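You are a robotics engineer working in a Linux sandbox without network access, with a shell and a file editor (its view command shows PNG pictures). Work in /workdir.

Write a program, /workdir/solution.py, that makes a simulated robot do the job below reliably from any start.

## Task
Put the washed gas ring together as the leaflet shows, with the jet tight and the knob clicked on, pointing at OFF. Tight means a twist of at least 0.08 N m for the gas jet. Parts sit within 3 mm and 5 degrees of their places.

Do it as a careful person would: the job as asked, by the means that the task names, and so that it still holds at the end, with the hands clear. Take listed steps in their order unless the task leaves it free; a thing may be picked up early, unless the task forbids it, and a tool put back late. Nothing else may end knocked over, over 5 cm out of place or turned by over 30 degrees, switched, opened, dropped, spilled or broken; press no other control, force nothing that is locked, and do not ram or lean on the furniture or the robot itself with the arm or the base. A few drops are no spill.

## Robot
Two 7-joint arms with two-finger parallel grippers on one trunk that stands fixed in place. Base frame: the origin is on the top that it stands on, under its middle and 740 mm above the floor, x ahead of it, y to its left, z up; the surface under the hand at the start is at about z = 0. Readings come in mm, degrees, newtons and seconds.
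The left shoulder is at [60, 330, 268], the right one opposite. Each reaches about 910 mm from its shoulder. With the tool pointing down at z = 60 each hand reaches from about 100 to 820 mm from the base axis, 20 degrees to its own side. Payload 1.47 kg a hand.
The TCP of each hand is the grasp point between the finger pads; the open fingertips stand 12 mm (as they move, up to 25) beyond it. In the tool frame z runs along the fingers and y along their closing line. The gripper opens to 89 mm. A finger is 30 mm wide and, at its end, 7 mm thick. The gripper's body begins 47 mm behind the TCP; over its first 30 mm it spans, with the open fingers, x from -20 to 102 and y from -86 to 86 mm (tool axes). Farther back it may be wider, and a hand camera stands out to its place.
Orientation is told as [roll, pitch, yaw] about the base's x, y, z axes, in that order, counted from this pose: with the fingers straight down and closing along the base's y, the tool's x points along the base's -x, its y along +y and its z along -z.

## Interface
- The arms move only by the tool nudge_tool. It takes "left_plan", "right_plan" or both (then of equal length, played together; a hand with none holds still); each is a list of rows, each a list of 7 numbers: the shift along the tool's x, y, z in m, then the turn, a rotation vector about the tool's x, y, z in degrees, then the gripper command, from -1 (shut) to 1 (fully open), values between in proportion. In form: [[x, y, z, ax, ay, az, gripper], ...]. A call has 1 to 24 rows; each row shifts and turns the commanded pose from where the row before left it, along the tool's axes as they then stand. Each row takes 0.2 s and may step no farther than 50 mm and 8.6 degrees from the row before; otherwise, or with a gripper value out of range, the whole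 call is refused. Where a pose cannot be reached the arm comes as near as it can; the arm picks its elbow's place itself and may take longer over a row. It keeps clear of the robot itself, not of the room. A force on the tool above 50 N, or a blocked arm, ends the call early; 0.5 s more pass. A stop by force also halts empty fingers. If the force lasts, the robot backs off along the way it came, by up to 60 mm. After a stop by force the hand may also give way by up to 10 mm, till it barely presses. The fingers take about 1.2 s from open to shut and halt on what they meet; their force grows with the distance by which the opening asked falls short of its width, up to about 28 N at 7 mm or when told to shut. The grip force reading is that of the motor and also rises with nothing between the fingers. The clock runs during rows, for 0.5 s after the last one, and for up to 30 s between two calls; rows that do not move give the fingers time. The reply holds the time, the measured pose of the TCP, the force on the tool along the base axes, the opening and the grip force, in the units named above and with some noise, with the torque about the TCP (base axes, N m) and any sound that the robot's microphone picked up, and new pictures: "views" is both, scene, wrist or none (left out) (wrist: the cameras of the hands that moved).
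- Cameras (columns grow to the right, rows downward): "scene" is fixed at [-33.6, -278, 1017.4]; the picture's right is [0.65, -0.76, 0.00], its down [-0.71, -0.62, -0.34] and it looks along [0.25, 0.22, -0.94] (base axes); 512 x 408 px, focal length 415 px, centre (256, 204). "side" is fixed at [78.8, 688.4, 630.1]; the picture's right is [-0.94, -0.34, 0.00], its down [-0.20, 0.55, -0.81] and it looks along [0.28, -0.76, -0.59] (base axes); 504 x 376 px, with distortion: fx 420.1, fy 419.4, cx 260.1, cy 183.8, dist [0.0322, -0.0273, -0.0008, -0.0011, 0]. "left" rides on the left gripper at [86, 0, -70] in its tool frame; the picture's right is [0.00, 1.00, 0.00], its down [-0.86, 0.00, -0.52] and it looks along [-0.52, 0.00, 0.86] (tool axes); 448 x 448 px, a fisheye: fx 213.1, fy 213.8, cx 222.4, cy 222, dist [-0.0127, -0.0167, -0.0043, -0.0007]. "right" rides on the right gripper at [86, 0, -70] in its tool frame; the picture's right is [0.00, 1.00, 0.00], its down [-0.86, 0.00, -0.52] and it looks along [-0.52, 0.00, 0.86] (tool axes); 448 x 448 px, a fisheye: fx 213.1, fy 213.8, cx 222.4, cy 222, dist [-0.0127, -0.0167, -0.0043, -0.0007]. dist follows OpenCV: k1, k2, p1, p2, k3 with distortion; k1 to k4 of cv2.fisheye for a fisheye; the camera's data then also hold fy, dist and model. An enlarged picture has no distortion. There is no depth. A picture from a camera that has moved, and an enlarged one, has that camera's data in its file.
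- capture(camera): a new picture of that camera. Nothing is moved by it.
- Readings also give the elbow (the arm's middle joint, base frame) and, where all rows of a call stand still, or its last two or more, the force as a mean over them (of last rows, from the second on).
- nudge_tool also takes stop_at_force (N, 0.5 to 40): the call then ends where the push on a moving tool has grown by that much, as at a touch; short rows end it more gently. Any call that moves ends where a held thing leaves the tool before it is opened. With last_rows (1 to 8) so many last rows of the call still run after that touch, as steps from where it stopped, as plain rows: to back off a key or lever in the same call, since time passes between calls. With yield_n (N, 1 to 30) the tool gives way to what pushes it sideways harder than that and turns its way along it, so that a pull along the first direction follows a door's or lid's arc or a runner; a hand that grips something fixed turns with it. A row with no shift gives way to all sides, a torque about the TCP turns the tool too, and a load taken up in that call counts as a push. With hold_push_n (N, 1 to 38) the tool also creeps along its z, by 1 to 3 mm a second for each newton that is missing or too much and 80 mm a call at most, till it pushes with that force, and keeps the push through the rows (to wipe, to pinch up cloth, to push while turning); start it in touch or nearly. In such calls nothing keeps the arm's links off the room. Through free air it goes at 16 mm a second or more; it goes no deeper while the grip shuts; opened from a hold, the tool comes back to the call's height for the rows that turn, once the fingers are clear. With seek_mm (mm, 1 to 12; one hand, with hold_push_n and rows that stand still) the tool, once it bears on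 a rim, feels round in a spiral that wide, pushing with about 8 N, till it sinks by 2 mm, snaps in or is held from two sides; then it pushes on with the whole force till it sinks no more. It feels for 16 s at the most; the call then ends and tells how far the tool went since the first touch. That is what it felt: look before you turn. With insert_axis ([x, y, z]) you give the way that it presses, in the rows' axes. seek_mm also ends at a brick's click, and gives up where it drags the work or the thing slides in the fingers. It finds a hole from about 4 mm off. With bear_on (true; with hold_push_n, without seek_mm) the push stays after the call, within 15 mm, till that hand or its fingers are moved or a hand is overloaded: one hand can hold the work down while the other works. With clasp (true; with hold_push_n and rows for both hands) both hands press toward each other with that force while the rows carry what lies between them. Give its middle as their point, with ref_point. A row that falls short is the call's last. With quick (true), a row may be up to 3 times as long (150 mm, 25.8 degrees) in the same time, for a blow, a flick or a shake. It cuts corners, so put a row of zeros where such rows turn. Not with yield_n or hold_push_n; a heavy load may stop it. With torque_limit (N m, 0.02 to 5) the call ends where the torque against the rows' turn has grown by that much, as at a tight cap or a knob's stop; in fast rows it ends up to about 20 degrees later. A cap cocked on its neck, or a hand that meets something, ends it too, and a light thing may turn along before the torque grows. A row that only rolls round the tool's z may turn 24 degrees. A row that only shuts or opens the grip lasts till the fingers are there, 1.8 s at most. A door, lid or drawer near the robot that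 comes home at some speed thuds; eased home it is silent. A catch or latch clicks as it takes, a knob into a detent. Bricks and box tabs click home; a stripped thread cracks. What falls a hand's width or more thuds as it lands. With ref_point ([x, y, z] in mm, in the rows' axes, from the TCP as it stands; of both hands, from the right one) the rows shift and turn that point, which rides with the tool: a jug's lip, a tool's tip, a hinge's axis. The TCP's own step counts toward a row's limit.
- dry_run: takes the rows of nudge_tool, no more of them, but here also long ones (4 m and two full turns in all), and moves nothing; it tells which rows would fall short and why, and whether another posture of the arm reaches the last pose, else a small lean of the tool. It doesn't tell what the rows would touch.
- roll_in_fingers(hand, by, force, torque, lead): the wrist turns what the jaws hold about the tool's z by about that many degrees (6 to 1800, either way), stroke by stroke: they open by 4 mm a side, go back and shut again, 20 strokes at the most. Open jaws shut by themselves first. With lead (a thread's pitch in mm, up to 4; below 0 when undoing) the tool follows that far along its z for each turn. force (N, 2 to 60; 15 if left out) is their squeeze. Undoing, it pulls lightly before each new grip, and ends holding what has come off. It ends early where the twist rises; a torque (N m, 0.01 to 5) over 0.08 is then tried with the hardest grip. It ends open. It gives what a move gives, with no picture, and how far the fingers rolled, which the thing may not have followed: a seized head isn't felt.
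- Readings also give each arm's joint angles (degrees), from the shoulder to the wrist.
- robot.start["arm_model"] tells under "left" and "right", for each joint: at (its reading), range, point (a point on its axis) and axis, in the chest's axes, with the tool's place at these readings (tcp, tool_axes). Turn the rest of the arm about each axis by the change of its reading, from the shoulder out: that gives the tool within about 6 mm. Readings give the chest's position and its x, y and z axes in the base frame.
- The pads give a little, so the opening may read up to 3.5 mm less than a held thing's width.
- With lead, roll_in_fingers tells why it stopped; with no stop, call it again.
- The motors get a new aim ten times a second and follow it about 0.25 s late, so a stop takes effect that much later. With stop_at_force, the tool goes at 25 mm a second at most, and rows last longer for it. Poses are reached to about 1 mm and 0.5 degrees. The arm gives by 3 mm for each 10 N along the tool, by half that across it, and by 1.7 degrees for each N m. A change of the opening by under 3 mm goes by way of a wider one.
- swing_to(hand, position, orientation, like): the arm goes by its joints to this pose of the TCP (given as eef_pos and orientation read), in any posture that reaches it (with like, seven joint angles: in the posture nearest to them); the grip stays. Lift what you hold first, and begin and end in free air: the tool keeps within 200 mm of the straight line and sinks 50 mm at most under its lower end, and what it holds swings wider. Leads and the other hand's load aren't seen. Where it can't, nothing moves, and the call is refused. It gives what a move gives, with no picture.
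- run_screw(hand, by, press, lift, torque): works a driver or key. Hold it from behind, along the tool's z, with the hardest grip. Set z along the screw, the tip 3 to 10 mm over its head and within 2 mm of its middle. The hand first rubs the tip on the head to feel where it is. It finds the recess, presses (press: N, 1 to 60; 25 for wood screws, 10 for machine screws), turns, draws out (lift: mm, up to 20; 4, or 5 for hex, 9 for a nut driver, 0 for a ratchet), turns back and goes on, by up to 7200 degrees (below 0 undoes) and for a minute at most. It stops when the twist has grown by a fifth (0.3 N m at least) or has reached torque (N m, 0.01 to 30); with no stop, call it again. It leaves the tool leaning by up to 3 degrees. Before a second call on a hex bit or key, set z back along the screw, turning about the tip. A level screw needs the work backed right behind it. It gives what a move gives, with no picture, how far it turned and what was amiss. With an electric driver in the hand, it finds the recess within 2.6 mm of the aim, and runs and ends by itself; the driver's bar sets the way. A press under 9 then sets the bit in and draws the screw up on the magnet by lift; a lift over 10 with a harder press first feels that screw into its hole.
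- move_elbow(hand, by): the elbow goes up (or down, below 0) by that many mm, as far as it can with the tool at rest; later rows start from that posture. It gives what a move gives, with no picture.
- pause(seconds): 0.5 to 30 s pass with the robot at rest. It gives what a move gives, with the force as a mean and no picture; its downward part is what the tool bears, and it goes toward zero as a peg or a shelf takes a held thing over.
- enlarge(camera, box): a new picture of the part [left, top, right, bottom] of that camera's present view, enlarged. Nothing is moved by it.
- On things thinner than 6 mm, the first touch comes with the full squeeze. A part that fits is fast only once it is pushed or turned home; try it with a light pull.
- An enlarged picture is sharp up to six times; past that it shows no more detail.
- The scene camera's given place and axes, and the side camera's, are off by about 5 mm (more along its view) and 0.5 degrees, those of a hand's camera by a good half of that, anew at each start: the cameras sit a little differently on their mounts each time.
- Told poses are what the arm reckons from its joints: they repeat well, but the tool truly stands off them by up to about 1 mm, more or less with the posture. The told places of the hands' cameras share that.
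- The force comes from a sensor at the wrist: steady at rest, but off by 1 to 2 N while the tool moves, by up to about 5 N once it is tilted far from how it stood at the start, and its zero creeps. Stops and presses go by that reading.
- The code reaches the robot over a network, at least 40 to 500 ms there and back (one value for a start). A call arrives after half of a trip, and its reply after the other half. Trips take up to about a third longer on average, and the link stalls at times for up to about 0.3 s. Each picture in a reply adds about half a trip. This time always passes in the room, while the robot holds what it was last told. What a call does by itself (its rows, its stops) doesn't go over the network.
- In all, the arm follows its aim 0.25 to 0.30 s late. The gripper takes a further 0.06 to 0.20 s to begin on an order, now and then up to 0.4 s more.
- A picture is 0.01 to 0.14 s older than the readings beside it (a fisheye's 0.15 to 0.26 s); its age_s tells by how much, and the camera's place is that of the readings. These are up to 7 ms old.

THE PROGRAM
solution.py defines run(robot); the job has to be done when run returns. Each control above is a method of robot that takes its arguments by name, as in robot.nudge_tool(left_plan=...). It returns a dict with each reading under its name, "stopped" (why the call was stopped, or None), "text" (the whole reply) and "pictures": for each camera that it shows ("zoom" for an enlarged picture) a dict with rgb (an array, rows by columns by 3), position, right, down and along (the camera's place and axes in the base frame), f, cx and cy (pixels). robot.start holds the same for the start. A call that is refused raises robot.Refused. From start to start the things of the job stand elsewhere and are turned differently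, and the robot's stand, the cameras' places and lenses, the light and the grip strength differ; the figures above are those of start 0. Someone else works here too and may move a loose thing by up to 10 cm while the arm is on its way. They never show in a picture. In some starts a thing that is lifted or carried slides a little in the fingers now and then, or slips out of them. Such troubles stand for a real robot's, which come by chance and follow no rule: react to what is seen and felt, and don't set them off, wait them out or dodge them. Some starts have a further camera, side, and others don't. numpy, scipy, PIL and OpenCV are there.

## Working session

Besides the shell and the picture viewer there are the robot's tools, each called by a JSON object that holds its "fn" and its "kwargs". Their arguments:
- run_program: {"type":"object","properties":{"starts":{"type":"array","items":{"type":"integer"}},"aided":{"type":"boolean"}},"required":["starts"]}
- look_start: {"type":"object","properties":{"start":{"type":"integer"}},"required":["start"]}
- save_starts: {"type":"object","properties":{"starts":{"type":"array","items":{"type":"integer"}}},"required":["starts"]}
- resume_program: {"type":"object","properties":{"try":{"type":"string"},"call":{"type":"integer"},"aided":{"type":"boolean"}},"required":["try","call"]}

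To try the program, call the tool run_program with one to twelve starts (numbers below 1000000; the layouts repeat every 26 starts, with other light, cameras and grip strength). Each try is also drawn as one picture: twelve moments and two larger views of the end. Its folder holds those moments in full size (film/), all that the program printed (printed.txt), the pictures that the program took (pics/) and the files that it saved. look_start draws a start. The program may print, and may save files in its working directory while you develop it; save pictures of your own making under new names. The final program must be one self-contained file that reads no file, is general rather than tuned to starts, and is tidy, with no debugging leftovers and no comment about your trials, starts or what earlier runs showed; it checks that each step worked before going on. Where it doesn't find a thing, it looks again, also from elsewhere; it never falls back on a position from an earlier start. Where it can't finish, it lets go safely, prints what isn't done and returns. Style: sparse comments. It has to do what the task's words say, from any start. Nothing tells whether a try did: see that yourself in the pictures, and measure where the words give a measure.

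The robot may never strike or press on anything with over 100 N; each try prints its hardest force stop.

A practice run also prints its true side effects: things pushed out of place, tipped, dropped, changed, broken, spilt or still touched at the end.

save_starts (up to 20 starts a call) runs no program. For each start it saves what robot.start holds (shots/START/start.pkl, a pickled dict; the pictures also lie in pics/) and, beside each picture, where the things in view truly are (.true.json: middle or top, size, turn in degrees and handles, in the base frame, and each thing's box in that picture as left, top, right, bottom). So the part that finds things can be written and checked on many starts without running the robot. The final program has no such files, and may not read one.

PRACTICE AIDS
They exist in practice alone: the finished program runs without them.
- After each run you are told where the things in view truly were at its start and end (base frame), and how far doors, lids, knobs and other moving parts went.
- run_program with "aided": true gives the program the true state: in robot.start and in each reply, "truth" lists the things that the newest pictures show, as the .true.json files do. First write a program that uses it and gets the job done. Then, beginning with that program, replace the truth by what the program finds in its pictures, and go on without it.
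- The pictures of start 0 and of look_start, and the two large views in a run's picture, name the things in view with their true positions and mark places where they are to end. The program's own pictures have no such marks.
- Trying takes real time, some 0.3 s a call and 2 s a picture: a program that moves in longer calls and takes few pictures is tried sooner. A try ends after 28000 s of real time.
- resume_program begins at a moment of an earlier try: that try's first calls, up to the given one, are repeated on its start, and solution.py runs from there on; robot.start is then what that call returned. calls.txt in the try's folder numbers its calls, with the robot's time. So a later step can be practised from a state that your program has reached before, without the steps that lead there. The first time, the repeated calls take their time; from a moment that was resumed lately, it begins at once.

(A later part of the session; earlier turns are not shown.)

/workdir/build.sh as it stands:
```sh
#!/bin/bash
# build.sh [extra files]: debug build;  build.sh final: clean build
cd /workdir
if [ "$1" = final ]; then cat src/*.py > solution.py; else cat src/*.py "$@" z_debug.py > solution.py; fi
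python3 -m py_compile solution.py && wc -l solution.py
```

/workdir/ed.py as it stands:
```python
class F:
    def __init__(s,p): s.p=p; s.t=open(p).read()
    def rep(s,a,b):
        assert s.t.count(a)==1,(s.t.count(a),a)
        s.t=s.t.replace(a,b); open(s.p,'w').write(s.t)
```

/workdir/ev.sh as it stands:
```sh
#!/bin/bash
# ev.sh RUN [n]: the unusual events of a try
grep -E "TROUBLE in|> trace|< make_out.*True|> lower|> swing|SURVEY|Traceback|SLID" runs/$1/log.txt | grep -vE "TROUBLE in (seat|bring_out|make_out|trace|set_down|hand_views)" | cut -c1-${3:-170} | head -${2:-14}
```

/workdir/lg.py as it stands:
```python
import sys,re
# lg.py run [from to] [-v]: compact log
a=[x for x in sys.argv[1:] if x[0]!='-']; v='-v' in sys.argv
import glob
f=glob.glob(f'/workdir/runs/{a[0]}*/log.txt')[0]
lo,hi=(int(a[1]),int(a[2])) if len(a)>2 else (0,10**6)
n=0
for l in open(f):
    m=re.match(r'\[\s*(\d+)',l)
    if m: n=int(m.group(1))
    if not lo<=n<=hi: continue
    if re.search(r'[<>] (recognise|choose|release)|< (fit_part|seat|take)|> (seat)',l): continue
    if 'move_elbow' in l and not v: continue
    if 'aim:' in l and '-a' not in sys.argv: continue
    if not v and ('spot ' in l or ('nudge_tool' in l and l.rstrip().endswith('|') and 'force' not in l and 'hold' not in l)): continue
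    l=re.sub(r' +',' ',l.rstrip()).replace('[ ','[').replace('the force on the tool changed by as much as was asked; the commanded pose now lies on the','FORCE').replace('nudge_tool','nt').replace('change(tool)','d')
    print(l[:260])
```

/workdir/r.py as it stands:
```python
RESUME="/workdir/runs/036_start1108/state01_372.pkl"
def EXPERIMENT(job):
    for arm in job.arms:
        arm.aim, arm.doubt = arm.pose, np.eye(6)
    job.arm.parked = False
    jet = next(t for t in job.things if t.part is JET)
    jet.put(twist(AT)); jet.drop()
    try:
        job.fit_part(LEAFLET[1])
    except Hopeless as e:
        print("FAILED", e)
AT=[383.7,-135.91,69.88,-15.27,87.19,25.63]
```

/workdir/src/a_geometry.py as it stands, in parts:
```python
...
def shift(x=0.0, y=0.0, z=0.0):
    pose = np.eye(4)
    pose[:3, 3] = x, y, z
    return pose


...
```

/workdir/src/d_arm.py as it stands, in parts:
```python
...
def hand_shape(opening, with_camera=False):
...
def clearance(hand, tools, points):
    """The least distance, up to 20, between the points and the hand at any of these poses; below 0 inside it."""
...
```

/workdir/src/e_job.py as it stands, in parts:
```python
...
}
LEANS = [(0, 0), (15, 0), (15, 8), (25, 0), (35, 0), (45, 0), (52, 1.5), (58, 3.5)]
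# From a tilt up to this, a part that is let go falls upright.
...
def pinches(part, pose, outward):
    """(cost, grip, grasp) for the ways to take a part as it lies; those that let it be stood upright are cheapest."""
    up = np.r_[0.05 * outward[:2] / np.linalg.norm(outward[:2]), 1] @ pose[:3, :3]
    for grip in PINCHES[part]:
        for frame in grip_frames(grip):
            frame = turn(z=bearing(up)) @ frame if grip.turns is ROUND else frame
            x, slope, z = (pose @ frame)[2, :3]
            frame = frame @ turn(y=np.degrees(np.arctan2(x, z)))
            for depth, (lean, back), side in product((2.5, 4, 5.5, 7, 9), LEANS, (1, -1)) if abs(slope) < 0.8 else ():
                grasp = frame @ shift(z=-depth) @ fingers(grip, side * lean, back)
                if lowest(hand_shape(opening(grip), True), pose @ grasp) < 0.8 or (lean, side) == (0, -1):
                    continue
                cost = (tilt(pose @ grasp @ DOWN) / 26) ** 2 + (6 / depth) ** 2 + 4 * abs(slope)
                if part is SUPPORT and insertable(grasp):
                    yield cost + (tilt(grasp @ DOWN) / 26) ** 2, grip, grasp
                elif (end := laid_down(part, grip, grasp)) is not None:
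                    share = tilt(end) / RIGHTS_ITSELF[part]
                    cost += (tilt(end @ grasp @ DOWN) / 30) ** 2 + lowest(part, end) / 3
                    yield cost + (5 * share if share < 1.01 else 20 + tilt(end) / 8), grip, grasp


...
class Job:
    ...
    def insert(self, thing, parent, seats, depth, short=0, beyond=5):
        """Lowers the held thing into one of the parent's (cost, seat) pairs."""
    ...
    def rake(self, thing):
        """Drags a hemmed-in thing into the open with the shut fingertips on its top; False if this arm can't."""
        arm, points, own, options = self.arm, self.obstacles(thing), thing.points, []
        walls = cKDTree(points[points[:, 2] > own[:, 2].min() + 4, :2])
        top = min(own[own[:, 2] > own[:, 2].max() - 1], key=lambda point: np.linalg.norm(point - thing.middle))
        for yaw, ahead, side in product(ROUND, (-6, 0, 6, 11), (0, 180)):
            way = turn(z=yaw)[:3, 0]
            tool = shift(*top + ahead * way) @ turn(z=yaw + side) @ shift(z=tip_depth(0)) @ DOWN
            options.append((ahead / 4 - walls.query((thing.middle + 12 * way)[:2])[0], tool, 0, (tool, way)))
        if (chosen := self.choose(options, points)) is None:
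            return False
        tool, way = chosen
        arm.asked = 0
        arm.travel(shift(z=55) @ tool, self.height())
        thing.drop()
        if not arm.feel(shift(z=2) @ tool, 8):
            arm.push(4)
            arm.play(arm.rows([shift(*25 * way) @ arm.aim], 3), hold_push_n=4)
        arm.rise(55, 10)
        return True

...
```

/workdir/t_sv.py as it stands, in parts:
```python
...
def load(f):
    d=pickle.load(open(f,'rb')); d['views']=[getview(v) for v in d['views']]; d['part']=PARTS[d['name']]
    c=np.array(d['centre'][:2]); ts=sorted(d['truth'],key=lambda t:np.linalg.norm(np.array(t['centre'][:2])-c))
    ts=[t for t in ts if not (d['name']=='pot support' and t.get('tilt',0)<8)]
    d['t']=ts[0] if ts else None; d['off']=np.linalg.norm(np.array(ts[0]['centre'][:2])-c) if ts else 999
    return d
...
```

{"fn": "resume_program", "kwargs": {"try": "036_start1108", "call": 90, "aided": true}}

```text
start 1108: the program ran to its end; ended at 159 s after 0 calls; force stops 0; side effects: none; picture: runs/038_start1108/film.png
truly, at the start (base frame, mm): spill dish middle [444.0, 38.0, 10.0], turned -93.0 degrees; mixing tube middle [156.0, -160.0, 15.0], turned 25.0 degrees; burner head middle [446.0, -359.0, 12.0], turned -86.0 degrees; flame ring middle [283.0, 7.0, 6.0], turned 8.0 degrees; ring cover middle [306.0, -368.0, 7.0], turned -86.0 degrees; inner crown middle [62.0, -177.0, 8.0], turned 58.0 degrees; flame cap middle [152.0, -250.0, 8.0], turned 170.0 degrees; pot support middle [295.0, -479.0, 47.0], turned -93.0 degrees; pot support middle [341.0, -481.0, 47.0], turned -93.0 degrees; pot support middle [387.0, -483.0, 47.0], turned -93.0 degrees; pot support middle [433.0, -485.0, 47.0], turned -93.0 degrees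; gas jet middle [94.0, -96.0, 10.0], turned -126.0 degrees; gas knob middle [175.0, 41.0, 13.0], turned -164.0 degrees; leaflet middle [634.0, -175.0, 133.0], turned -90.0 degrees; blue draining holder middle [364.0, -486.0, 16.0], turned -93.0 degrees; mill collar middle [313.0, -617.0, 10.0], turned -90.0 degrees
truly, at the end (base frame, mm): spill dish middle [413.0, -174.0, 68.0], turned -168.0 degrees; mixing tube middle [156.0, -160.0, 15.0], turned 25.0 degrees; burner head middle [446.0, -359.0, 12.0], turned -86.0 degrees; flame ring middle [283.0, 7.0, 6.0], turned 8.0 degrees; ring cover middle [306.0, -368.0, 7.0], turned -86.0 degrees; inner crown middle [62.0, -177.0, 8.0], turned 58.0 degrees; flame cap middle [152.0, -250.0, 8.0], turned 170.0 degrees; pot support middle [295.0, -479.0, 47.0], turned -93.0 degrees; pot support middle [341.0, -481.0, 47.0], turned -93.0 degrees; pot support middle [387.0, -483.0, 47.0], turned -93.0 degrees; pot support middle [433.0, -485.0, 47.0], turned -93.0 degrees; gas jet middle [392.0, -131.0, 71.0], turned 120.0 degrees; gas knob middle [175.0, 41.0, 13.0], turned -164.0 degrees; gas ring body middle [402.0, -175.0, 38.0], turned -90.0 degrees; leaflet middle [634.0, -175.0, 133.0], turned -90.0 degrees; blue roasting pan middle [380.0, 565.0, 26.0], turned -90.0 degrees
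 line 1833, in _load
    d = _pickle.load(open(path, "rb"))
                     ~~~~^^^^^^^^^^^^
FileNotFoundError: [Errno 2] No such file or directory: '/workdir/runs/036_start1108/state01_372.pkl'
```

```bash
cd /workdir; sed -i "s#state01_372#state01_52#" r.py; ./build.sh r.py
```

```text
1941 solution.py
```

{"fn": "resume_program", "kwargs": {"try": "036_start1108", "call": 90, "aided": true}}

```text
start 1108: the program ran to its end; ended at 441 s after 93 calls; force stops 0; side effects: none; picture: runs/039_start1108/film.png
truly, at the start (base frame, mm): spill dish middle [444.0, 38.0, 10.0], turned -93.0 degrees; mixing tube middle [156.0, -160.0, 15.0], turned 25.0 degrees; burner head middle [446.0, -359.0, 12.0], turned -86.0 degrees; flame ring middle [283.0, 7.0, 6.0], turned 8.0 degrees; ring cover middle [306.0, -368.0, 7.0], turned -86.0 degrees; inner crown middle [62.0, -177.0, 8.0], turned 58.0 degrees; flame cap middle [152.0, -250.0, 8.0], turned 170.0 degrees; pot support middle [295.0, -479.0, 47.0], turned -93.0 degrees; pot support middle [341.0, -481.0, 47.0], turned -93.0 degrees; pot support middle [387.0, -483.0, 47.0], turned -93.0 degrees; pot support middle [433.0, -485.0, 47.0], turned -93.0 degrees; gas jet middle [94.0, -96.0, 10.0], turned -126.0 degrees; gas knob middle [175.0, 41.0, 13.0], turned -164.0 degrees; leaflet middle [634.0, -175.0, 133.0], turned -90.0 degrees; blue draining holder middle [364.0, -486.0, 16.0], turned -93.0 degrees; mill collar middle [313.0, -617.0, 10.0], turned -90.0 degrees
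truly, at the end (base frame, mm): spill dish middle [413.0, -174.0, 68.0], turned -168.0 degrees; mixing tube middle [156.0, -160.0, 15.0], turned 25.0 degrees; burner head middle [446.0, -359.0, 12.0], turned -86.0 degrees; flame ring middle [283.0, 7.0, 6.0], turned 8.0 degrees; ring cover middle [306.0, -368.0, 7.0], turned -86.0 degrees; inner crown middle [62.0, -177.0, 8.0], turned 58.0 degrees; flame cap middle [152.0, -250.0, 8.0], turned 170.0 degrees; pot support middle [387.0, -483.0, 47.0], turned -93.0 degrees; pot support middle [433.0, -485.0, 47.0], turned -93.0 degrees; gas jet middle [412.0, -175.0, 74.0], turned -154.0 degrees; gas knob middle [175.0, 41.0, 13.0], turned -164.0 degrees; gas ring body middle [402.0, -175.0, 38.0], turned -90.0 degrees; leaflet middle [634.0, -175.0, 133.0], turned -90.0 degrees; blue roasting pan middle [380.0, 565.0, 26.0], turned -90.0 degrees; blue draining holder middle [364.0, -486.0, 16.0], turned -93.0 degrees; leaflet middle [632.0, 610.0, 133.0], turned -90.0 degrees
```

```bash
cd /workdir; grep -E "TROUBLE in (take|rake|set_down|insert)|rake|TOOK|make_out.*True|> lower|> swing|hold_push" runs/039_start1108/log.txt | sed "s/'insert_axis[^}]*//" | cut -c1-200 | head -30
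```

```text
[ 61  168.2] < make_out gas jet[ 383.75 -135.86   69.28  -20.11   86.38   20.8 ] = True
[ 83  234.4] > rake gas jet[ 383.75 -135.86   69.28  -20.11   86.38   20.8 ]
[ 88  247.4]    nudge_tool r 8 {'hold_push_n': 4, } [ 396.7 -134.1  104. ] [ -0.2   0.2 119.9] F [-0.4 -0.2  4.9] T [-0.02  0.03  0.  ] w 0.0 E 563 | 
[ 89  249.6]    nudge_tool r 9 {'hold_push_n': 4} [ 408.3 -156.2  103.7] [ -0.1   0.  119.9] F [-0.3 -0.4  2.9] T [-0.01  0.07  0.01] w 0.0 E 563 | 
[ 90  253.7] < rake gas jet[ 383.75 -135.86   69.28  -20.11   86.38   20.8 ] = True
[ 99  263.4] < make_out gas jet[ 389.76 -149.07   68.95    1.2    88.46   41.88] = True
[112  291.4]    TOOK gas jet w 17.6 z 11 tool tilt 16 part tilt 87
[116  296.1] > lower gas jet[443.33  38.85  11.67   2.55   3.91  -0.03] .
[132  316.6]    TOOK gas jet w 17.6 z 3 tool tilt 0 part tilt 0
```

```bash
cd /workdir; python3 - <<'E'
import sys; sys.path.insert(0,'/workdir')
from ed import F
f=F('src/e_job.py')
f.rep("LEANS = [(0, 0), (15, 0),","LEANS = [(0, 0), (5, 10), (15, 0),")
f.rep("+ (6 / depth) ** 2 + 4 * abs(slope)","+ (6 / depth) ** 2 + 4 * abs(slope) + back / 8")
f.rep('''            options.append((ahead / 4 - walls.query((thing.middle + 12 * way)[:2])[0], tool, 0, (tool, way)))
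''','''            if clearance(hand_shape(0), [shift(*25 * way) @ tool], points) > 0:
                options.append((ahead / 4 - walls.query((thing.middle + 12 * way)[:2])[0], tool, 0, (tool, way)))
''')
E
sed -i "s#036_start1108/state01_52#036_start1112/state01_52#; s#^AT=.*#AT=[266.69, -107.7, 8.79, 118.09, -1.19, -114.37]#" r.py; ./build.sh r.py
```

```text
1942 solution.py
```

{"fn": "resume_program", "kwargs": {"try": "036_start1112", "call": 119, "aided": true}}

```text
start 1112: the program ran to its end; ended at 450 s after 65 calls; force stops 0; side effects: none; picture: runs/040_start1112/film.png
truly, at the start (base frame, mm): spill dish middle [428.0, 50.0, 10.0], turned -159.0 degrees; mixing tube middle [205.0, -103.0, 15.0], turned 41.0 degrees; burner head middle [434.0, -354.0, 12.0], turned -87.0 degrees; flame ring middle [216.0, 144.0, 6.0], turned -91.0 degrees; ring cover middle [268.0, -362.0, 7.0], turned -84.0 degrees; inner crown middle [148.0, -399.0, 8.0], turned -147.0 degrees; flame cap middle [195.0, -195.0, 8.0], turned 42.0 degrees; pot support middle [280.0, -491.0, 47.0], turned -82.0 degrees; pot support middle [325.0, -484.0, 47.0], turned -82.0 degrees; pot support middle [371.0, -478.0, 47.0], turned -82.0 degrees; pot support middle [416.0, -471.0, 47.0], turned -82.0 degrees; gas jet middle [155.0, -118.0, 10.0], turned 37.0 degrees; gas knob middle [290.0, -19.0, 13.0], turned -56.0 degrees; clear mill barrel middle [328.0, -703.0, 35.0], turned -90.0 degrees; mill spindle middle [188.0, -797.0, 88.0], turned -90.0 degrees; white mill foot middle [203.0, -710.0, 15.0], turned -90.0 degrees
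truly, at the end (base frame, mm): spill dish middle [412.0, -174.0, 68.0], turned 125.0 degrees; mixing tube middle [205.0, -103.0, 15.0], turned 41.0 degrees; burner head middle [434.0, -354.0, 12.0], turned -87.0 degrees; flame ring middle [216.0, 144.0, 6.0], turned -91.0 degrees; ring cover middle [268.0, -362.0, 7.0], turned -84.0 degrees; inner crown middle [148.0, -399.0, 8.0], turned -147.0 degrees; flame cap middle [195.0, -195.0, 8.0], turned 42.0 degrees; pot support middle [280.0, -491.0, 47.0], turned -82.0 degrees; pot support middle [325.0, -484.0, 47.0], turned -82.0 degrees; pot support middle [371.0, -478.0, 47.0], turned -82.0 degrees; pot support middle [416.0, -471.0, 47.0], turned -82.0 degrees; gas jet middle [412.0, -175.0, 74.0], turned 13.0 degrees; gas knob middle [290.0, -19.0, 13.0], turned -56.0 degrees; gas ring body middle [402.0, -175.0, 38.0], turned -90.0 degrees; leaflet middle [636.0, -178.0, 133.0], turned -91.0 degrees; blue roasting pan middle [380.0, 565.0, 26.0], turned -90.0 degrees
```

```bash
cd /workdir; grep -E "TROUBLE in (take|rake|set_down|insert)|rake|TOOK|make_out.*True|> lower|> swing|hold_push" runs/040_start1112/log.txt | sed "s/'insert_axis[^}]*//" | cut -c1-200 | head -30
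```

```text
[ 62  258.2] < make_out gas jet[ 266.35 -108.19    8.79  116.9    -2.05 -116.15] = True
[ 75  283.5]    TOOK gas jet w 17.6 z 11 tool tilt 4 part tilt 87
[ 79  288.2] > lower gas jet[ 220.99   25.81   11.51   19.03    2.69 -138.9 ] .
[ 92  309.6] < make_out gas jet[222.45  26.39   0.     0.     0.    23.72] = True
[104  328.2]    TOOK gas jet w 17.6 z 3 tool tilt 0 part tilt 1
```

```bash
cd /workdir; echo 'DROPS={"dish":.3,"head":.4,"ring":.4,"cover":.4,"crown":.5,"cap":.5,"support":.3}' > r.py; ./build.sh r.py
```

```text
1931 solution.py
```

{"fn": "run_program", "kwargs": {"starts": [1114,1115,1116,1117,1118,1119,1120,1121], "aided": true}}

```text
start 1114: the program ran to its end; ended at 1290 s after 627 calls; force stops 0; side effects: none; picture: runs/041_start1114/film.png
truly, at the start (base frame, mm): spill dish middle [365.0, 220.0, 10.0], turned 158.0 degrees; mixing tube middle [83.0, 138.0, 15.0], turned 113.0 degrees; burner head middle [377.0, -223.0, 12.0], turned -97.0 degrees; flame ring middle [203.0, 246.0, 6.0], turned -173.0 degrees; ring cover middle [248.0, -219.0, 7.0], turned -89.0 degrees; inner crown middle [81.0, -63.0, 8.0], turned 91.0 degrees; flame cap middle [106.0, -205.0, 8.0], turned 169.0 degrees; pot support middle [207.0, -329.0, 47.0], turned -93.0 degrees; pot support middle [253.0, -331.0, 47.0], turned -93.0 degrees; pot support middle [299.0, -333.0, 47.0], turned -93.0 degrees; pot support middle [345.0, -335.0, 47.0], turned -93.0 degrees; gas jet middle [223.0, 128.0, 10.0], turned 127.0 degrees; gas knob middle [164.0, 134.0, 13.0], turned -14.0 degrees; leaflet middle [584.0, -25.0, 133.0], turned -90.0 degrees; gas ring body middle [352.0, -25.0, 38.0], turned -90.0 degrees; blue draining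 holder middle [276.0, -336.0, 16.0], turned -93.0 degrees
truly, at the end (base frame, mm): spill dish middle [361.0, -26.0, 68.0], turned 143.0 degrees; mixing tube middle [362.0, -25.0, 79.0], turned 52.0 degrees; burner head middle [362.0, -25.0, 86.0], turned 15.0 degrees; flame ring middle [363.0, -25.0, 93.0], turned 121.0 degrees; ring cover middle [363.0, -25.0, 101.0], turned -73.0 degrees; inner crown middle [362.0, -25.0, 100.0], turned 76.0 degrees; flame cap middle [362.0, -25.0, 110.0], turned 169.0 degrees; pot support middle [314.0, -73.0, 92.0], turned -135.0 degrees; pot support middle [314.0, 23.0, 92.0], turned 135.0 degrees; pot support middle [410.0, -73.0, 92.0], turned -45.0 degrees; pot support middle [410.0, 23.0, 92.0], turned 45.0 degrees; gas jet middle [362.0, -25.0, 74.0], turned 101.0 degrees; gas knob middle [250.0, -25.0, 73.0], turned -90.0 degrees; mill spindle middle [138.0, -647.0, 88.0], turned -90.0 degrees; foil-wrapped potato middle [293.0, 490.0, 24.0], turned 6.0 degrees; blue roasting pan middle [330.0, 715.0, 26.0], turned -90.0 degrees
The gas ring is together.

start 1115: the program ran to its end; ended at 1494 s after 785 calls; force stops 0; side effects: none; picture: runs/041_start1115/film.png
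truly, at the start (base frame, mm): spill dish middle [448.0, 178.0, 10.0], turned -95.0 degrees; mixing tube middle [155.0, -248.0, 15.0], turned -48.0 degrees; burner head middle [464.0, -203.0, 12.0], turned -83.0 degrees; flame ring middle [274.0, 196.0, 6.0], turned -111.0 degrees; ring cover middle [306.0, -209.0, 7.0], turned -99.0 degrees; inner crown middle [160.0, -63.0, 8.0], turned 81.0 degrees; flame cap middle [174.0, -155.0, 8.0], turned -46.0 degrees; pot support middle [234.0, -342.0, 47.0], turned -81.0 degrees; pot support middle [280.0, -335.0, 47.0], turned -81.0 degrees; pot support middle [325.0, -328.0, 47.0], turned -81.0 degrees; pot support middle [371.0, -321.0, 47.0], turned -81.0 degrees; gas jet middle [164.0, 122.0, 10.0], turned -105.0 degrees; gas knob middle [116.0, 198.0, 13.0], turned -24.0 degrees; gas ring body middle [402.0, -25.0, 38.0], turned -90.0 degrees; leaflet middle [636.0, -2.0, 133.0], turned -90.0 degrees; blue draining holder middle [303.0, -335.0, 16.0], turned -81.0 degrees
truly, at the end (base frame, mm): spill dish middle [413.0, -24.0, 68.0], turned 163.0 degrees; mixing tube middle [413.0, -24.0, 79.0], turned -47.0 degrees; burner head middle [413.0, -24.0, 86.0], turned -53.0 degrees; flame ring middle [413.0, -24.0, 93.0], turned -163.0 degrees; ring cover middle [412.0, -24.0, 101.0], turned -71.0 degrees; inner crown middle [413.0, -25.0, 100.0], turned 62.0 degrees; flame cap middle [412.0, -24.0, 110.0], turned -64.0 degrees; pot support middle [364.0, -73.0, 92.0], turned -135.0 degrees; pot support middle [364.0, 23.0, 92.0], turned 135.0 degrees; pot support middle [459.0, -73.0, 92.0], turned -45.0 degrees; pot support middle [459.0, 24.0, 92.0], turned 45.0 degrees; gas jet middle [412.0, -25.0,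 74.0], turned -149.0 degrees; gas knob middle [300.0, -25.0, 73.0], turned -90.0 degrees; foil-wrapped potato middle [343.0, 490.0, 24.0], turned 6.0 degrees; mill spindle middle [188.0, -647.0, 88.0], turned -90.0 degrees; blue roasting pan middle [380.0, 715.0, 26.0], turned -90.0 degrees
The gas ring is together.

start 1116: the program ran to its end; ended at 1915 s after 829 calls; force stops 0; side effects: none; picture: runs/041_start1116/film.png
truly, at the start (base frame, mm): spill dish middle [446.0, 95.0, 10.0], turned 176.0 degrees; mixing tube middle [207.0, -451.0, 15.0], turned 167.0 degrees; burner head middle [408.0, -327.0, 12.0], turned -94.0 degrees; flame ring middle [269.0, 149.0, 6.0], turned 168.0 degrees; ring cover middle [268.0, -312.0, 7.0], turned -81.0 degrees; inner crown middle [174.0, 35.0, 8.0], turned 4.0 degrees; flame cap middle [212.0, -177.0, 8.0], turned -81.0 degrees; pot support middle [316.0, -438.0, 47.0], turned -89.0 degrees; pot support middle [362.0, -437.0, 47.0], turned -89.0 degrees; pot support middle [408.0, -436.0, 47.0], turned -89.0 degrees; pot support middle [454.0, -435.0, 47.0], turned -89.0 degrees; gas jet middle [151.0, -83.0, 10.0], turned -64.0 degrees; gas knob middle [107.0, 42.0, 13.0], turned -146.0 degrees; gas ring body middle [402.0, -125.0, 38.0], turned -90.0 degrees; leaflet middle [634.0, -125.0, 133.0], turned -90.0 degrees; blue draining holder middle [385.0, -440.0, 16.0], turned -89.0 degrees
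truly, at the end (base frame, mm): spill dish middle [413.0, -125.0, 68.0], turned 131.0 degrees; mixing tube middle [413.0, -124.0, 79.0], turned -163.0 degrees; burner head middle [412.0, -124.0, 86.0], turned -60.0 degrees; flame ring middle [413.0, -124.0, 93.0], turned 129.0 degrees; ring cover middle [413.0, -124.0, 101.0], turned -65.0 degrees; inner crown middle [412.0, -125.0, 100.0], turned 29.0 degrees; flame cap middle [412.0, -125.0, 110.0], turned -164.0 degrees; pot support middle [364.0, -173.0, 92.0], turned -135.0 degrees; pot support middle [364.0, -77.0, 92.0], turned 135.0 degrees; pot support middle [460.0, -173.0, 92.0], turned -45.0 degrees; pot support middle [460.0, -77.0, 92.0], turned 45.0 degrees; gas jet middle [412.0, -125.0, 74.0], turned -79.0 degrees; gas knob middle [300.0, -125.0, 73.0], turned -90.0 degrees; blue roasting pan middle [380.0, 615.0, 26.0], turned -90.0 degrees; mill spindle middle [188.0, -747.0, 88.0], turned -90.0 degrees; salt grinding ring middle [113.0, -667.0, 8.0], turned -90.0 degrees
The gas ring is together.

start 1117: the program ran to its end; ended at 1258 s after 669 calls; force stops 0; side effects: none; picture: runs/041_start1117/film.png
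truly, at the start (base frame, mm): spill dish middle [444.0, -99.0, 10.0], turned -176.0 degrees; mixing tube middle [234.0, -476.0, 15.0], turned -176.0 degrees; burner head middle [412.0, -562.0, 12.0], turned -97.0 degrees; flame ring middle [287.0, -116.0, 6.0], turned -178.0 degrees; ring cover middle [272.0, -572.0, 7.0], turned -95.0 degrees; inner crown middle [162.0, -379.0, 8.0], turned -32.0 degrees; flame cap middle [119.0, -600.0, 8.0], turned -77.0 degrees; pot support middle [269.0, -679.0, 47.0], turned -90.0 degrees; pot support middle [315.0, -679.0, 47.0], turned -90.0 degrees; pot support middle [361.0, -679.0, 47.0], turned -90.0 degrees; pot support middle [407.0, -679.0, 47.0], turned -90.0 degrees; gas jet middle [142.0, -266.0, 10.0], turned 50.0 degrees; gas knob middle [224.0, -232.0, 13.0], turned 26.0 degrees; top nut middle [130.0, -837.0, 9.0], turned -90.0 degrees; white mill head middle [218.0, -823.0, 17.0], turned -90.0 degrees; salt grinding ring middle [113.0, -917.0, 8.0], turned -90.0 degrees
truly, at the end (base frame, mm): spill dish middle [412.0, -375.0, 68.0], turned -147.0 degrees; mixing tube middle [413.0, -374.0, 79.0], turned -161.0 degrees; burner head middle [412.0, -375.0, 86.0], turned -37.0 degrees; flame ring middle [413.0, -375.0, 93.0], turned 136.0 degrees; ring cover middle [412.0, -375.0, 101.0], turned -64.0 degrees; inner crown middle [413.0, -375.0, 100.0], turned -44.0 degrees; flame cap middle [413.0, -375.0, 110.0], turned -6.0 degrees; pot support middle [364.0, -422.0, 92.0], turned -135.0 degrees; pot support middle [364.0, -327.0, 92.0], turned 135.0 degrees; pot support middle [460.0, -423.0, 92.0], turned -45.0 degrees; pot support middle [460.0, -327.0, 92.0], turned 45.0 degrees; gas jet middle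 [412.0, -375.0, 74.0], turned 6.0 degrees; gas knob middle [300.0, -375.0, 73.0], turned -90.0 degrees; top nut middle [130.0, -837.0, 9.0], turned -90.0 degrees; white mill head middle [218.0, -823.0, 17.0], turned -90.0 degrees; salt grinding ring middle [113.0, -917.0, 8.0], turned -90.0 degrees
The gas ring is together.

start 1118: the program ran to its end; ended at 1967 s after 1011 calls; force stops 0; side effects: none; picture: runs/041_start1118/film.png
truly, at the start (base frame, mm): spill dish middle [453.0, 150.0, 10.0], turned -88.0 degrees; mixing tube middle [257.0, 91.0, 15.0], turned -151.0 degrees; burner head middle [466.0, -260.0, 12.0], turned -86.0 degrees; flame ring middle [267.0, 232.0, 6.0], turned -88.0 degrees; ring cover middle [316.0, -265.0, 7.0], turned -90.0 degrees; inner crown middle [229.0, -367.0, 8.0], turned 1.0 degrees; flame cap middle [123.0, -212.0, 8.0], turned 114.0 degrees; pot support middle [296.0, -389.0, 47.0], turned -85.0 degrees; pot support middle [342.0, -385.0, 47.0], turned -85.0 degrees; pot support middle [387.0, -381.0, 47.0], turned -85.0 degrees; pot support middle [433.0, -377.0, 47.0], turned -85.0 degrees; gas jet middle [215.0, 7.0, 10.0], turned -77.0 degrees; gas knob middle [103.0, 8.0, 13.0], turned 134.0 degrees; gas ring body middle [402.0, -75.0, 38.0], turned -90.0 degrees; foil-wrapped potato middle [343.0, 354.0, 24.0], turned 12.0 degrees; blue draining holder middle [365.0, -387.0, 16.0], turned -85.0 degrees
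truly, at the end (base frame, mm): spill dish middle [416.0, -81.0, 68.0], turned 103.0 degrees; mixing tube middle [415.0, -80.0, 79.0], turned 174.0 degrees; burner head middle [415.0, -79.0, 86.0], turned -45.0 degrees; flame ring middle [415.0, -79.0, 93.0], turned -137.0 degrees; ring cover middle [416.0, -80.0, 101.0], turned 42.0 degrees; inner crown middle [415.0, -80.0, 100.0], turned 14.0 degrees; flame cap middle [415.0, -81.0, 110.0], turned 83.0 degrees; pot support middle [365.0, -127.0, 92.0], turned -138.0 degrees; pot support middle [369.0, -31.0, 92.0], turned 132.0 degrees; pot support middle [461.0, -131.0, 92.0], turned -48.0 degrees; pot support middle [465.0, -35.0, 92.0], turned 42.0 degrees; gas jet middle [415.0, -81.0, 74.0], turned -104.0 degrees; gas knob middle [303.0, -76.0, 73.0], turned -93.0 degrees; blue roasting pan middle [380.0, 665.0, 26.0], turned -90.0 degrees; mill spindle middle [188.0, -697.0, 88.0], turned -90.0 degrees; foil-wrapped potato middle [343.0, 440.0, 24.0], turned 6.0 degrees
The gas ring is together.

start 1119: the program ran to its end; ended at 2455 s after 895 calls; force stops 0; side effects: none; picture: runs/041_start1119/film.png
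truly, at the start (base frame, mm): spill dish middle [418.0, 22.0, 10.0], turned -89.0 degrees; mixing tube middle [148.0, -438.0, 15.0], turned -122.0 degrees; burner head middle [461.0, -360.0, 12.0], turned -88.0 degrees; flame ring middle [242.0, 114.0, 6.0], turned 18.0 degrees; ring cover middle [328.0, -369.0, 7.0], turned -88.0 degrees; inner crown middle [207.0, -316.0, 8.0], turned 42.0 degrees; flame cap middle [107.0, -86.0, 8.0], turned -126.0 degrees; pot support middle [295.0, -473.0, 47.0], turned -95.0 degrees; pot support middle [341.0, -478.0, 47.0], turned -95.0 degrees; pot support middle [387.0, -482.0, 47.0], turned -95.0 degrees; pot support middle [433.0, -486.0, 47.0], turned -95.0 degrees; gas jet middle [296.0, 12.0, 10.0], turned -134.0 degrees; gas knob middle [243.0, 11.0, 13.0], turned -170.0 degrees; clear mill barrel middle [328.0, -703.0, 35.0], turned -90.0 degrees; mill spindle middle [188.0, -797.0, 88.0], turned -90.0 degrees; white mill foot middle [203.0, -710.0, 15.0], turned -90.0 degrees
truly, at the end (base frame, mm): spill dish middle [413.0, -175.0, 68.0], turned -133.0 degrees; mixing tube middle [412.0, -175.0, 79.0], turned -46.0 degrees; burner head middle [413.0, -175.0, 86.0], turned -51.0 degrees; flame ring middle [414.0, -175.0, 93.0], turned -41.0 degrees; ring cover middle [413.0, -174.0, 101.0], turned -58.0 degrees; inner crown middle [413.0, -175.0, 100.0], turned 76.0 degrees; flame cap middle [413.0, -175.0, 110.0], turned -156.0 degrees; pot support middle [296.0, -473.0, 47.0], turned -95.0 degrees; pot support middle [378.0, -146.0, 101.0], turned 129.0 degrees; pot support middle [460.0, -223.0, 92.0], turned -45.0 degrees; pot support middle [460.0, -127.0, 92.0], turned 45.0 degrees; gas jet middle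 [412.0, -175.0, 74.0], turned -163.0 degrees; gas knob middle [243.0, 11.0, 13.0], turned -170.0 degrees; blue roasting pan middle [380.0, 565.0, 26.0], turned -90.0 degrees; salt grinding ring middle [113.0, -717.0, 8.0], turned -90.0 degrees; mill spindle middle [188.0, -797.0, 88.0], turned -90.0 degrees
Stopped: cannot find the pot support. Not fitted: pot support, pot support, gas knob

start 1120: the program ran to its end; ended at 1805 s after 747 calls; force stops 0; side effects: none; picture: runs/041_start1120/film.png
truly, at the start (base frame, mm): spill dish middle [445.0, 131.0, 10.0], turned -85.0 degrees; mixing tube middle [213.0, -133.0, 15.0], turned -84.0 degrees; burner head middle [451.0, -268.0, 12.0], turned -70.0 degrees; flame ring middle [284.0, 154.0, 6.0], turned -91.0 degrees; ring cover middle [254.0, -276.0, 7.0], turned -103.0 degrees; inner crown middle [175.0, 144.0, 8.0], turned 38.0 degrees; flame cap middle [83.0, -66.0, 8.0], turned 98.0 degrees; pot support middle [291.0, -394.0, 47.0], turned -88.0 degrees; pot support middle [337.0, -393.0, 47.0], turned -88.0 degrees; pot support middle [383.0, -392.0, 47.0], turned -88.0 degrees; pot support middle [429.0, -390.0, 47.0], turned -88.0 degrees; gas jet middle [157.0, 7.0, 10.0], turned -40.0 degrees; gas knob middle [191.0, 67.0, 13.0], turned -97.0 degrees; gas ring body middle [402.0, -75.0, 38.0], turned -90.0 degrees; leaflet middle [634.0, -75.0, 133.0], turned -90.0 degrees; foil-wrapped potato middle [343.0, 354.0, 24.0], turned 12.0 degrees
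truly, at the end (base frame, mm): spill dish middle [413.0, -75.0, 68.0], turned -159.0 degrees; mixing tube middle [413.0, -74.0, 79.0], turned -84.0 degrees; burner head middle [413.0, -75.0, 86.0], turned -39.0 degrees; flame ring middle [413.0, -75.0, 93.0], turned -137.0 degrees; ring cover middle [412.0, -74.0, 101.0], turned -56.0 degrees; inner crown middle [412.0, -75.0, 100.0], turned 64.0 degrees; flame cap middle [412.0, -75.0, 110.0], turned 69.0 degrees; pot support middle [364.0, -123.0, 92.0], turned -135.0 degrees; pot support middle [364.0, -27.0, 92.0], turned 135.0 degrees; pot support middle [460.0, -123.0, 92.0], turned -45.0 degrees; pot support middle [460.0, -27.0, 92.0], turned 45.0 degrees; gas jet middle [412.0, -75.0, 74.0], turned -88.0 degrees; gas knob middle [300.0, -75.0, 73.0], turned -90.0 degrees; blue roasting pan middle [380.0, 665.0, 26.0], turned -90.0 degrees; mill spindle middle [188.0, -697.0, 88.0], turned -90.0 degrees; foil-wrapped potato middle [343.0, 440.0, 24.0], turned 6.0 degrees
The gas ring is together.

start 1121: the program ran to its end; ended at 939 s after 506 calls; force stops 0; side effects: none; picture: runs/041_start1121/film.png
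truly, at the start (base frame, mm): spill dish middle [430.0, 206.0, 10.0], turned -25.0 degrees; mixing tube middle [175.0, 40.0, 15.0], turned -29.0 degrees; burner head middle [539.0, -366.0, 12.0], turned 165.0 degrees; flame ring middle [243.0, 222.0, 6.0], turned -107.0 degrees; ring cover middle [328.0, -265.0, 7.0], turned -77.0 degrees; inner crown middle [178.0, -310.0, 8.0], turned -11.0 degrees; flame cap middle [209.0, -161.0, 8.0], turned -84.0 degrees; pot support middle [251.0, -389.0, 47.0], turned -87.0 degrees; pot support middle [297.0, -386.0, 47.0], turned -87.0 degrees; pot support middle [343.0, -384.0, 47.0], turned -87.0 degrees; pot support middle [389.0, -381.0, 47.0], turned -87.0 degrees; gas jet middle [179.0, -45.0, 10.0], turned 59.0 degrees; gas knob middle [296.0, 70.0, 13.0], turned 13.0 degrees; gas ring body middle [402.0, -75.0, 38.0], turned -90.0 degrees; foil-wrapped potato middle [343.0, 354.0, 24.0], turned 12.0 degrees; foil-wrapped potato middle [233.0, 354.0, 24.0], turned -10.0 degrees
truly, at the end (base frame, mm): spill dish middle [412.0, -76.0, 68.0], turned -54.0 degrees; mixing tube middle [413.0, -75.0, 79.0], turned -73.0 degrees; burner head middle [413.0, -75.0, 86.0], turned -150.0 degrees; flame ring middle [413.0, -75.0, 93.0], turned -152.0 degrees; ring cover middle [413.0, -74.0, 101.0], turned -41.0 degrees; inner crown middle [412.0, -75.0, 100.0], turned -32.0 degrees; flame cap middle [412.0, -75.0, 110.0], turned -114.0 degrees; pot support middle [364.0, -123.0, 92.0], turned -135.0 degrees; pot support middle [364.0, -27.0, 92.0], turned 135.0 degrees; pot support middle [460.0, -123.0, 92.0], turned -45.0 degrees; pot support middle [460.0, -27.0, 92.0], turned 45.0 degrees; gas jet middle [412.0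, -75.0, 74.0], turned 41.0 degrees; gas knob middle [300.0, -75.0, 73.0], turned -90.0 degrees; blue roasting pan middle [380.0, 665.0, 26.0], turned -90.0 degrees; mill spindle middle [188.0, -697.0, 88.0], turned -90.0 degrees; foil-wrapped potato middle [343.0, 440.0, 24.0], turned 6.0 degrees
The gas ring is together.
```

```bash
cd /workdir; grep -lE "leant|hardest press" runs/041*/log.txt; grep -c "> swing" runs/041*/log.txt; ./ev.sh 041_start1119 200 190 | grep -n "support" | head -24; echo; grep -E "FIT sight gas ring body" runs/041_start1118/log.txt | awk -F'in body' '{split($2,a,/[][ ]+/); if (a[2]^2+a[3]^2>2 || a[7]^2>0.3) print $0}' | cut -c1-200 | head
```

```text
runs/041_start1114/log.txt:0
runs/041_start1115/log.txt:0
runs/041_start1116/log.txt:0
runs/041_start1117/log.txt:0
runs/041_start1118/log.txt:1
runs/041_start1119/log.txt:0
runs/041_start1120/log.txt:2
runs/041_start1121/log.txt:0
17:[378  733.9] > trace pot support[ 507.33 -252.14  113.9    -1.93    0.35  178.65]
18:[388  747.5] SURVEY pot support [ 483.59 -251.46    0.  ] 200 3 180s best [(8.0, [435.0, -301.0, 0.0]), (6.9, [440.0, -299.0, 15.0])] truth [([295.0, -473.0, 47.0], 1), ([341.0, -478.0, 47.0
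19:[397  788.9] SURVEY pot support [ 434.61 -300.83    0.2 ] 30 3 91s best [(8.7, [437.0, -299.0, 5.0]), (7.5, [432.0, -303.0, 5.0])] truth [([295.0, -473.0, 47.0], 1), ([341.0, -478.0, 47.0], 
20:[397  788.9] < make_out pot support[ 473.93 -282.34    5.15  -31.51 -109.14  109.25] = True
21:[411  840.2]    SLID pot support [-0.12 -0.   -1.8 ] 2 True
23:[494  981.4] > trace pot support[ 346.93 -110.49  117.99    0.27    0.78  -45.08]
24:[503  992.6] SURVEY pot support [ 363.54 -127.1     0.  ] 200 3 84s best [(3.0, [537.0, -103.0, 26.0]), (2.9, [539.0, -104.0, 14.0])] truth [([296.0, -473.0, 47.0], 2), ([378.0, -146.0, 101.
25:[512 1035.1] SURVEY pot support [ 536.73 -102.81   25.82] 30 3 101s best [(4.1, [542.0, -112.0, 15.0]), (3.7, [539.0, -137.0, 45.0])] truth [([296.0, -473.0, 47.0], 2), ([378.0, -146.0, 101.
26:[521 1076.8] SURVEY pot support [ 363.54 -127.1   152.67] 30 3 56s best [(2.3, [367.0, -134.0, 70.0]), (2.2, [368.0, -119.0, 77.0])] truth [([296.0, -473.0, 47.0], 2), ([378.0, -146.0, 101.0
27:[531 1119.6] SURVEY pot support [ 553.19 -132.59   46.67] 30 3 78s best [(3.6, [542.0, -102.0, 25.0]), (3.6, [549.0, -126.0, 88.0])] truth [([296.0, -473.0, 47.0], 2), ([378.0, -146.0, 101.0
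28:[540 1160.4] SURVEY pot support [541.43 -68.33  -2.98] 30 3 65s best [(3.9, [542.0, -101.0, 19.0]), (3.4, [550.0, -90.0, 29.0])] truth [([296.0, -473.0, 47.0], 2), ([378.0, -146.0, 101.0], 1
29:[550 1203.5] SURVEY pot support [292.31 -65.63   0.  ] 200 3 79s best [(2.9, [214.0, -53.0, 44.0]), (2.9, [293.0, 23.0, 46.0])] truth [([296.0, -473.0, 47.0], 2), ([378.0, -146.0, 101.0], 18
30:[559 1245.3] SURVEY pot support [213.55 -52.69  43.78] 30 3 30s best [(2.5, [192.0, -86.0, 31.0]), (2.3, [202.0, -19.0, 43.0])] truth [([296.0, -473.0, 47.0], 2), ([378.0, -146.0, 101.0], 18
31:[569 1272.8] SURVEY pot support [292.71  22.54  46.18] 30 3 32s best [(2.9, [287.0, 38.0, 17.0]), (2.8, [312.0, -1.0, 20.0])] truth [([296.0, -473.0, 47.0], 2), ([378.0, -146.0, 101.0], 18)]
32:[578 1302.5] SURVEY pot support [472.31 -65.63   0.  ] 200 3 84s best [(4.1, [557.0, 0.0, 29.0]), (4.0, [571.0, 0.0, 57.0])] truth [([296.0, -473.0, 47.0], 2), ([378.0, -146.0, 101.0], 18)]
33:[589 1353.2] SURVEY pot support [556.56   0.2   29.35] 30 3 50s best [(4.2, [571.0, -2.0, 55.0]), (4.1, [557.0, 0.0, 28.0])] truth [([296.0, -473.0, 47.0], 2), ([378.0, -146.0, 101.0], 18)]
34:[599 1397.6] SURVEY pot support [571.06   0.2   56.95] 30 3 51s best [(4.9, [569.0, 7.0, 15.0]), (4.5, [566.0, 1.0, 12.0])] truth [([296.0, -473.0, 47.0], 2), ([378.0, -146.0, 101.0], 18)]
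35:[610 1449.8] SURVEY pot support [566.36   2.16   0.2 ] 30 3 55s best [(4.4, [569.0, -0.0, 57.0]), (4.3, [571.0, 5.0, 9.0])] truth [([296.0, -473.0, 47.0], 2), ([378.0, -146.0, 101.0], 18)]
36:[619 1492.1] SURVEY pot support [ 292.31 -285.63    0.  ] 200 3 78s best [(3.8, [107.0, -324.0, 4.0]), (3.8, [103.0, -328.0, 5.0])] truth [([296.0, -473.0, 47.0], 2), ([378.0, -146.0, 101.0]
37:[628 1532.2] SURVEY pot support [ 106.97 -324.03    3.95] 30 3 28s best [(3.5, [92.0, -317.0, 5.0]), (3.4, [83.0, -313.0, 10.0])] truth [([296.0, -473.0, 47.0], 2), ([378.0, -146.0, 101.0], 
38:[638 1560.7] SURVEY pot support [ 472.31 -285.63    0.  ] 200 3 74s best [(4.0, [538.0, -191.0, 45.0]), (3.6, [537.0, -173.0, 26.0])] truth [([296.0, -473.0, 47.0], 2), ([378.0, -146.0, 101.
39:[649 1608.6] SURVEY pot support [ 537.75 -191.19   44.98] 30 3 41s best [(3.6, [542.0, -189.0, 31.0]), (3.4, [544.0, -190.0, 22.0])] truth [([296.0, -473.0, 47.0], 2), ([378.0, -146.0, 101.0
40:[658 1643.5] SURVEY pot support [ 537.36 -172.77   26.27] 30 3 48s best [(3.6, [542.0, -181.0, 24.0]), (3.5, [540.0, -187.0, 8.0])] truth [([296.0, -473.0, 47.0], 2), ([378.0, -146.0, 101.0]
41:[667 1679.2] SURVEY pot support [ 542.85 -220.19    1.82] 30 3 45s best [(3.8, [547.0, -211.0, 51.0]), (3.7, [548.0, -208.0, 48.0])] truth [([296.0, -473.0, 47.0], 2), ([378.0, -146.0, 101.0

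[ 51  116.7]  FIT sight gas ring body score 0.32 n 337 change(tool) [ 1.9   2.64 -0.71  0.    0.07 -0.22] in body [ 1.22 -2.75  1.43  0.    0.    0.23]
[ 51  116.7]  FIT sight gas ring body score 0.28 n 322 change(tool) [ 0.93  3.62  0.33  0.    0.08 -0.27] in body [-1.88 -4.61 -1.29  0.    0.    0.28]
[ 51  116.7]  FIT sight gas ring body score 0.32 n 332 change(tool) [ 0.4   3.23  1.13  0.    0.09 -0.29] in body [ 1.34 -2.49  1.83  0.    0.    0.31]
[ 99  195.4]  FIT sight gas ring body score 0.41 n 327 change(tool) [-0.5   0.86 -0.21 -0.   -0.02  0.08] in body [-2.51 -1.52 -1.55  0.    0.   -0.09]
```

```bash
cd /workdir; python3 lg.py 041_start1118 28 53 | grep -vE "hand_views|search|FIT sight spill" | cut -c1-200 | tail -32; python3 - <<'E'
import pickle, numpy as np, cv2
d=pickle.load(open('runs/041_start1119/survey521.pkl','rb'))
ims=[cv2.resize((255*(np.array(v['rgb'],np.float32)/255)**0.7).astype(np.uint8)[:,:,::-1],(450,450)) for v in d['views']]
cv2.imwrite('m.png',np.hstack(ims))
E
```

```text
[33 89.2] > fit_part spill dish
[34 90.8] > take spill dish[453.8 150.88 0. 0. 0. 0.02] .
[41 100.9] nt r 3 {'stop_at_force': 10} [386.7 187. 52.3] [16.3 -0.1 -120.2] F [-0.1 -0.1 0.1] T [0. -0.01 0. ] w 20.1 E 436 |
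[44 105.1] nt r 9 {'stop_at_force': 8} [391.6 184.1 30.7] [16.3 -0.1 -120.2] F [-0.4 -0.1 -0.1] T [-0.01 -0.07 0.01] w 20.1 E 424 |
[47 109.7] FIT inspect_load spill dish score 0.61 n 338 d [0.17 0.19 0.44 0.11 -0.07 -0.02] in body [42.57 223.93 10.01 0.04 0.22 -0.2 ]
[47 109.7] TOOK spill dish w 6 z 7 tool tilt 16 part tilt 0
[47 109.7] > insert spill dish[452.32 149.18 10.01 0.04 0.22 0.01] gas ring body[410.58 -74.91 0. 0. 0. 0.21] . 6 0 5
[51 116.7] FIT sight gas ring body score 0.32 n 337 d [1.9 2.64 -0.71 0. 0.07 -0.22] in body [1.22 -2.75 1.43 0. 0. 0.23]
[51 116.7] FIT sight gas ring body score 0.28 n 322 d [0.93 3.62 0.33 0. 0.08 -0.27] in body [-1.88 -4.61 -1.29 0. 0. 0.28]
[51 116.7] FIT sight gas ring body score 0.32 n 332 d [0.4 3.23 1.13 0. 0.09 -0.29] in body [1.34 -2.49 1.83 0. 0. 0.31]
[51 116.7] ! TROUBLE in insert the gas ring body is not where it was
[51 116.7] > back_off spill dish[410.66 -74.81 76.3 -0.14 -0.2 -74.79] False
[53 119.3] < back_off spill dish[413.17 -66.35 105.68 -0.04 -0.16 -74.79] = None
[53 119.3] > set_down spill dish[413.17 -66.35 105.68 -0.04 -0.16 -74.79]
```

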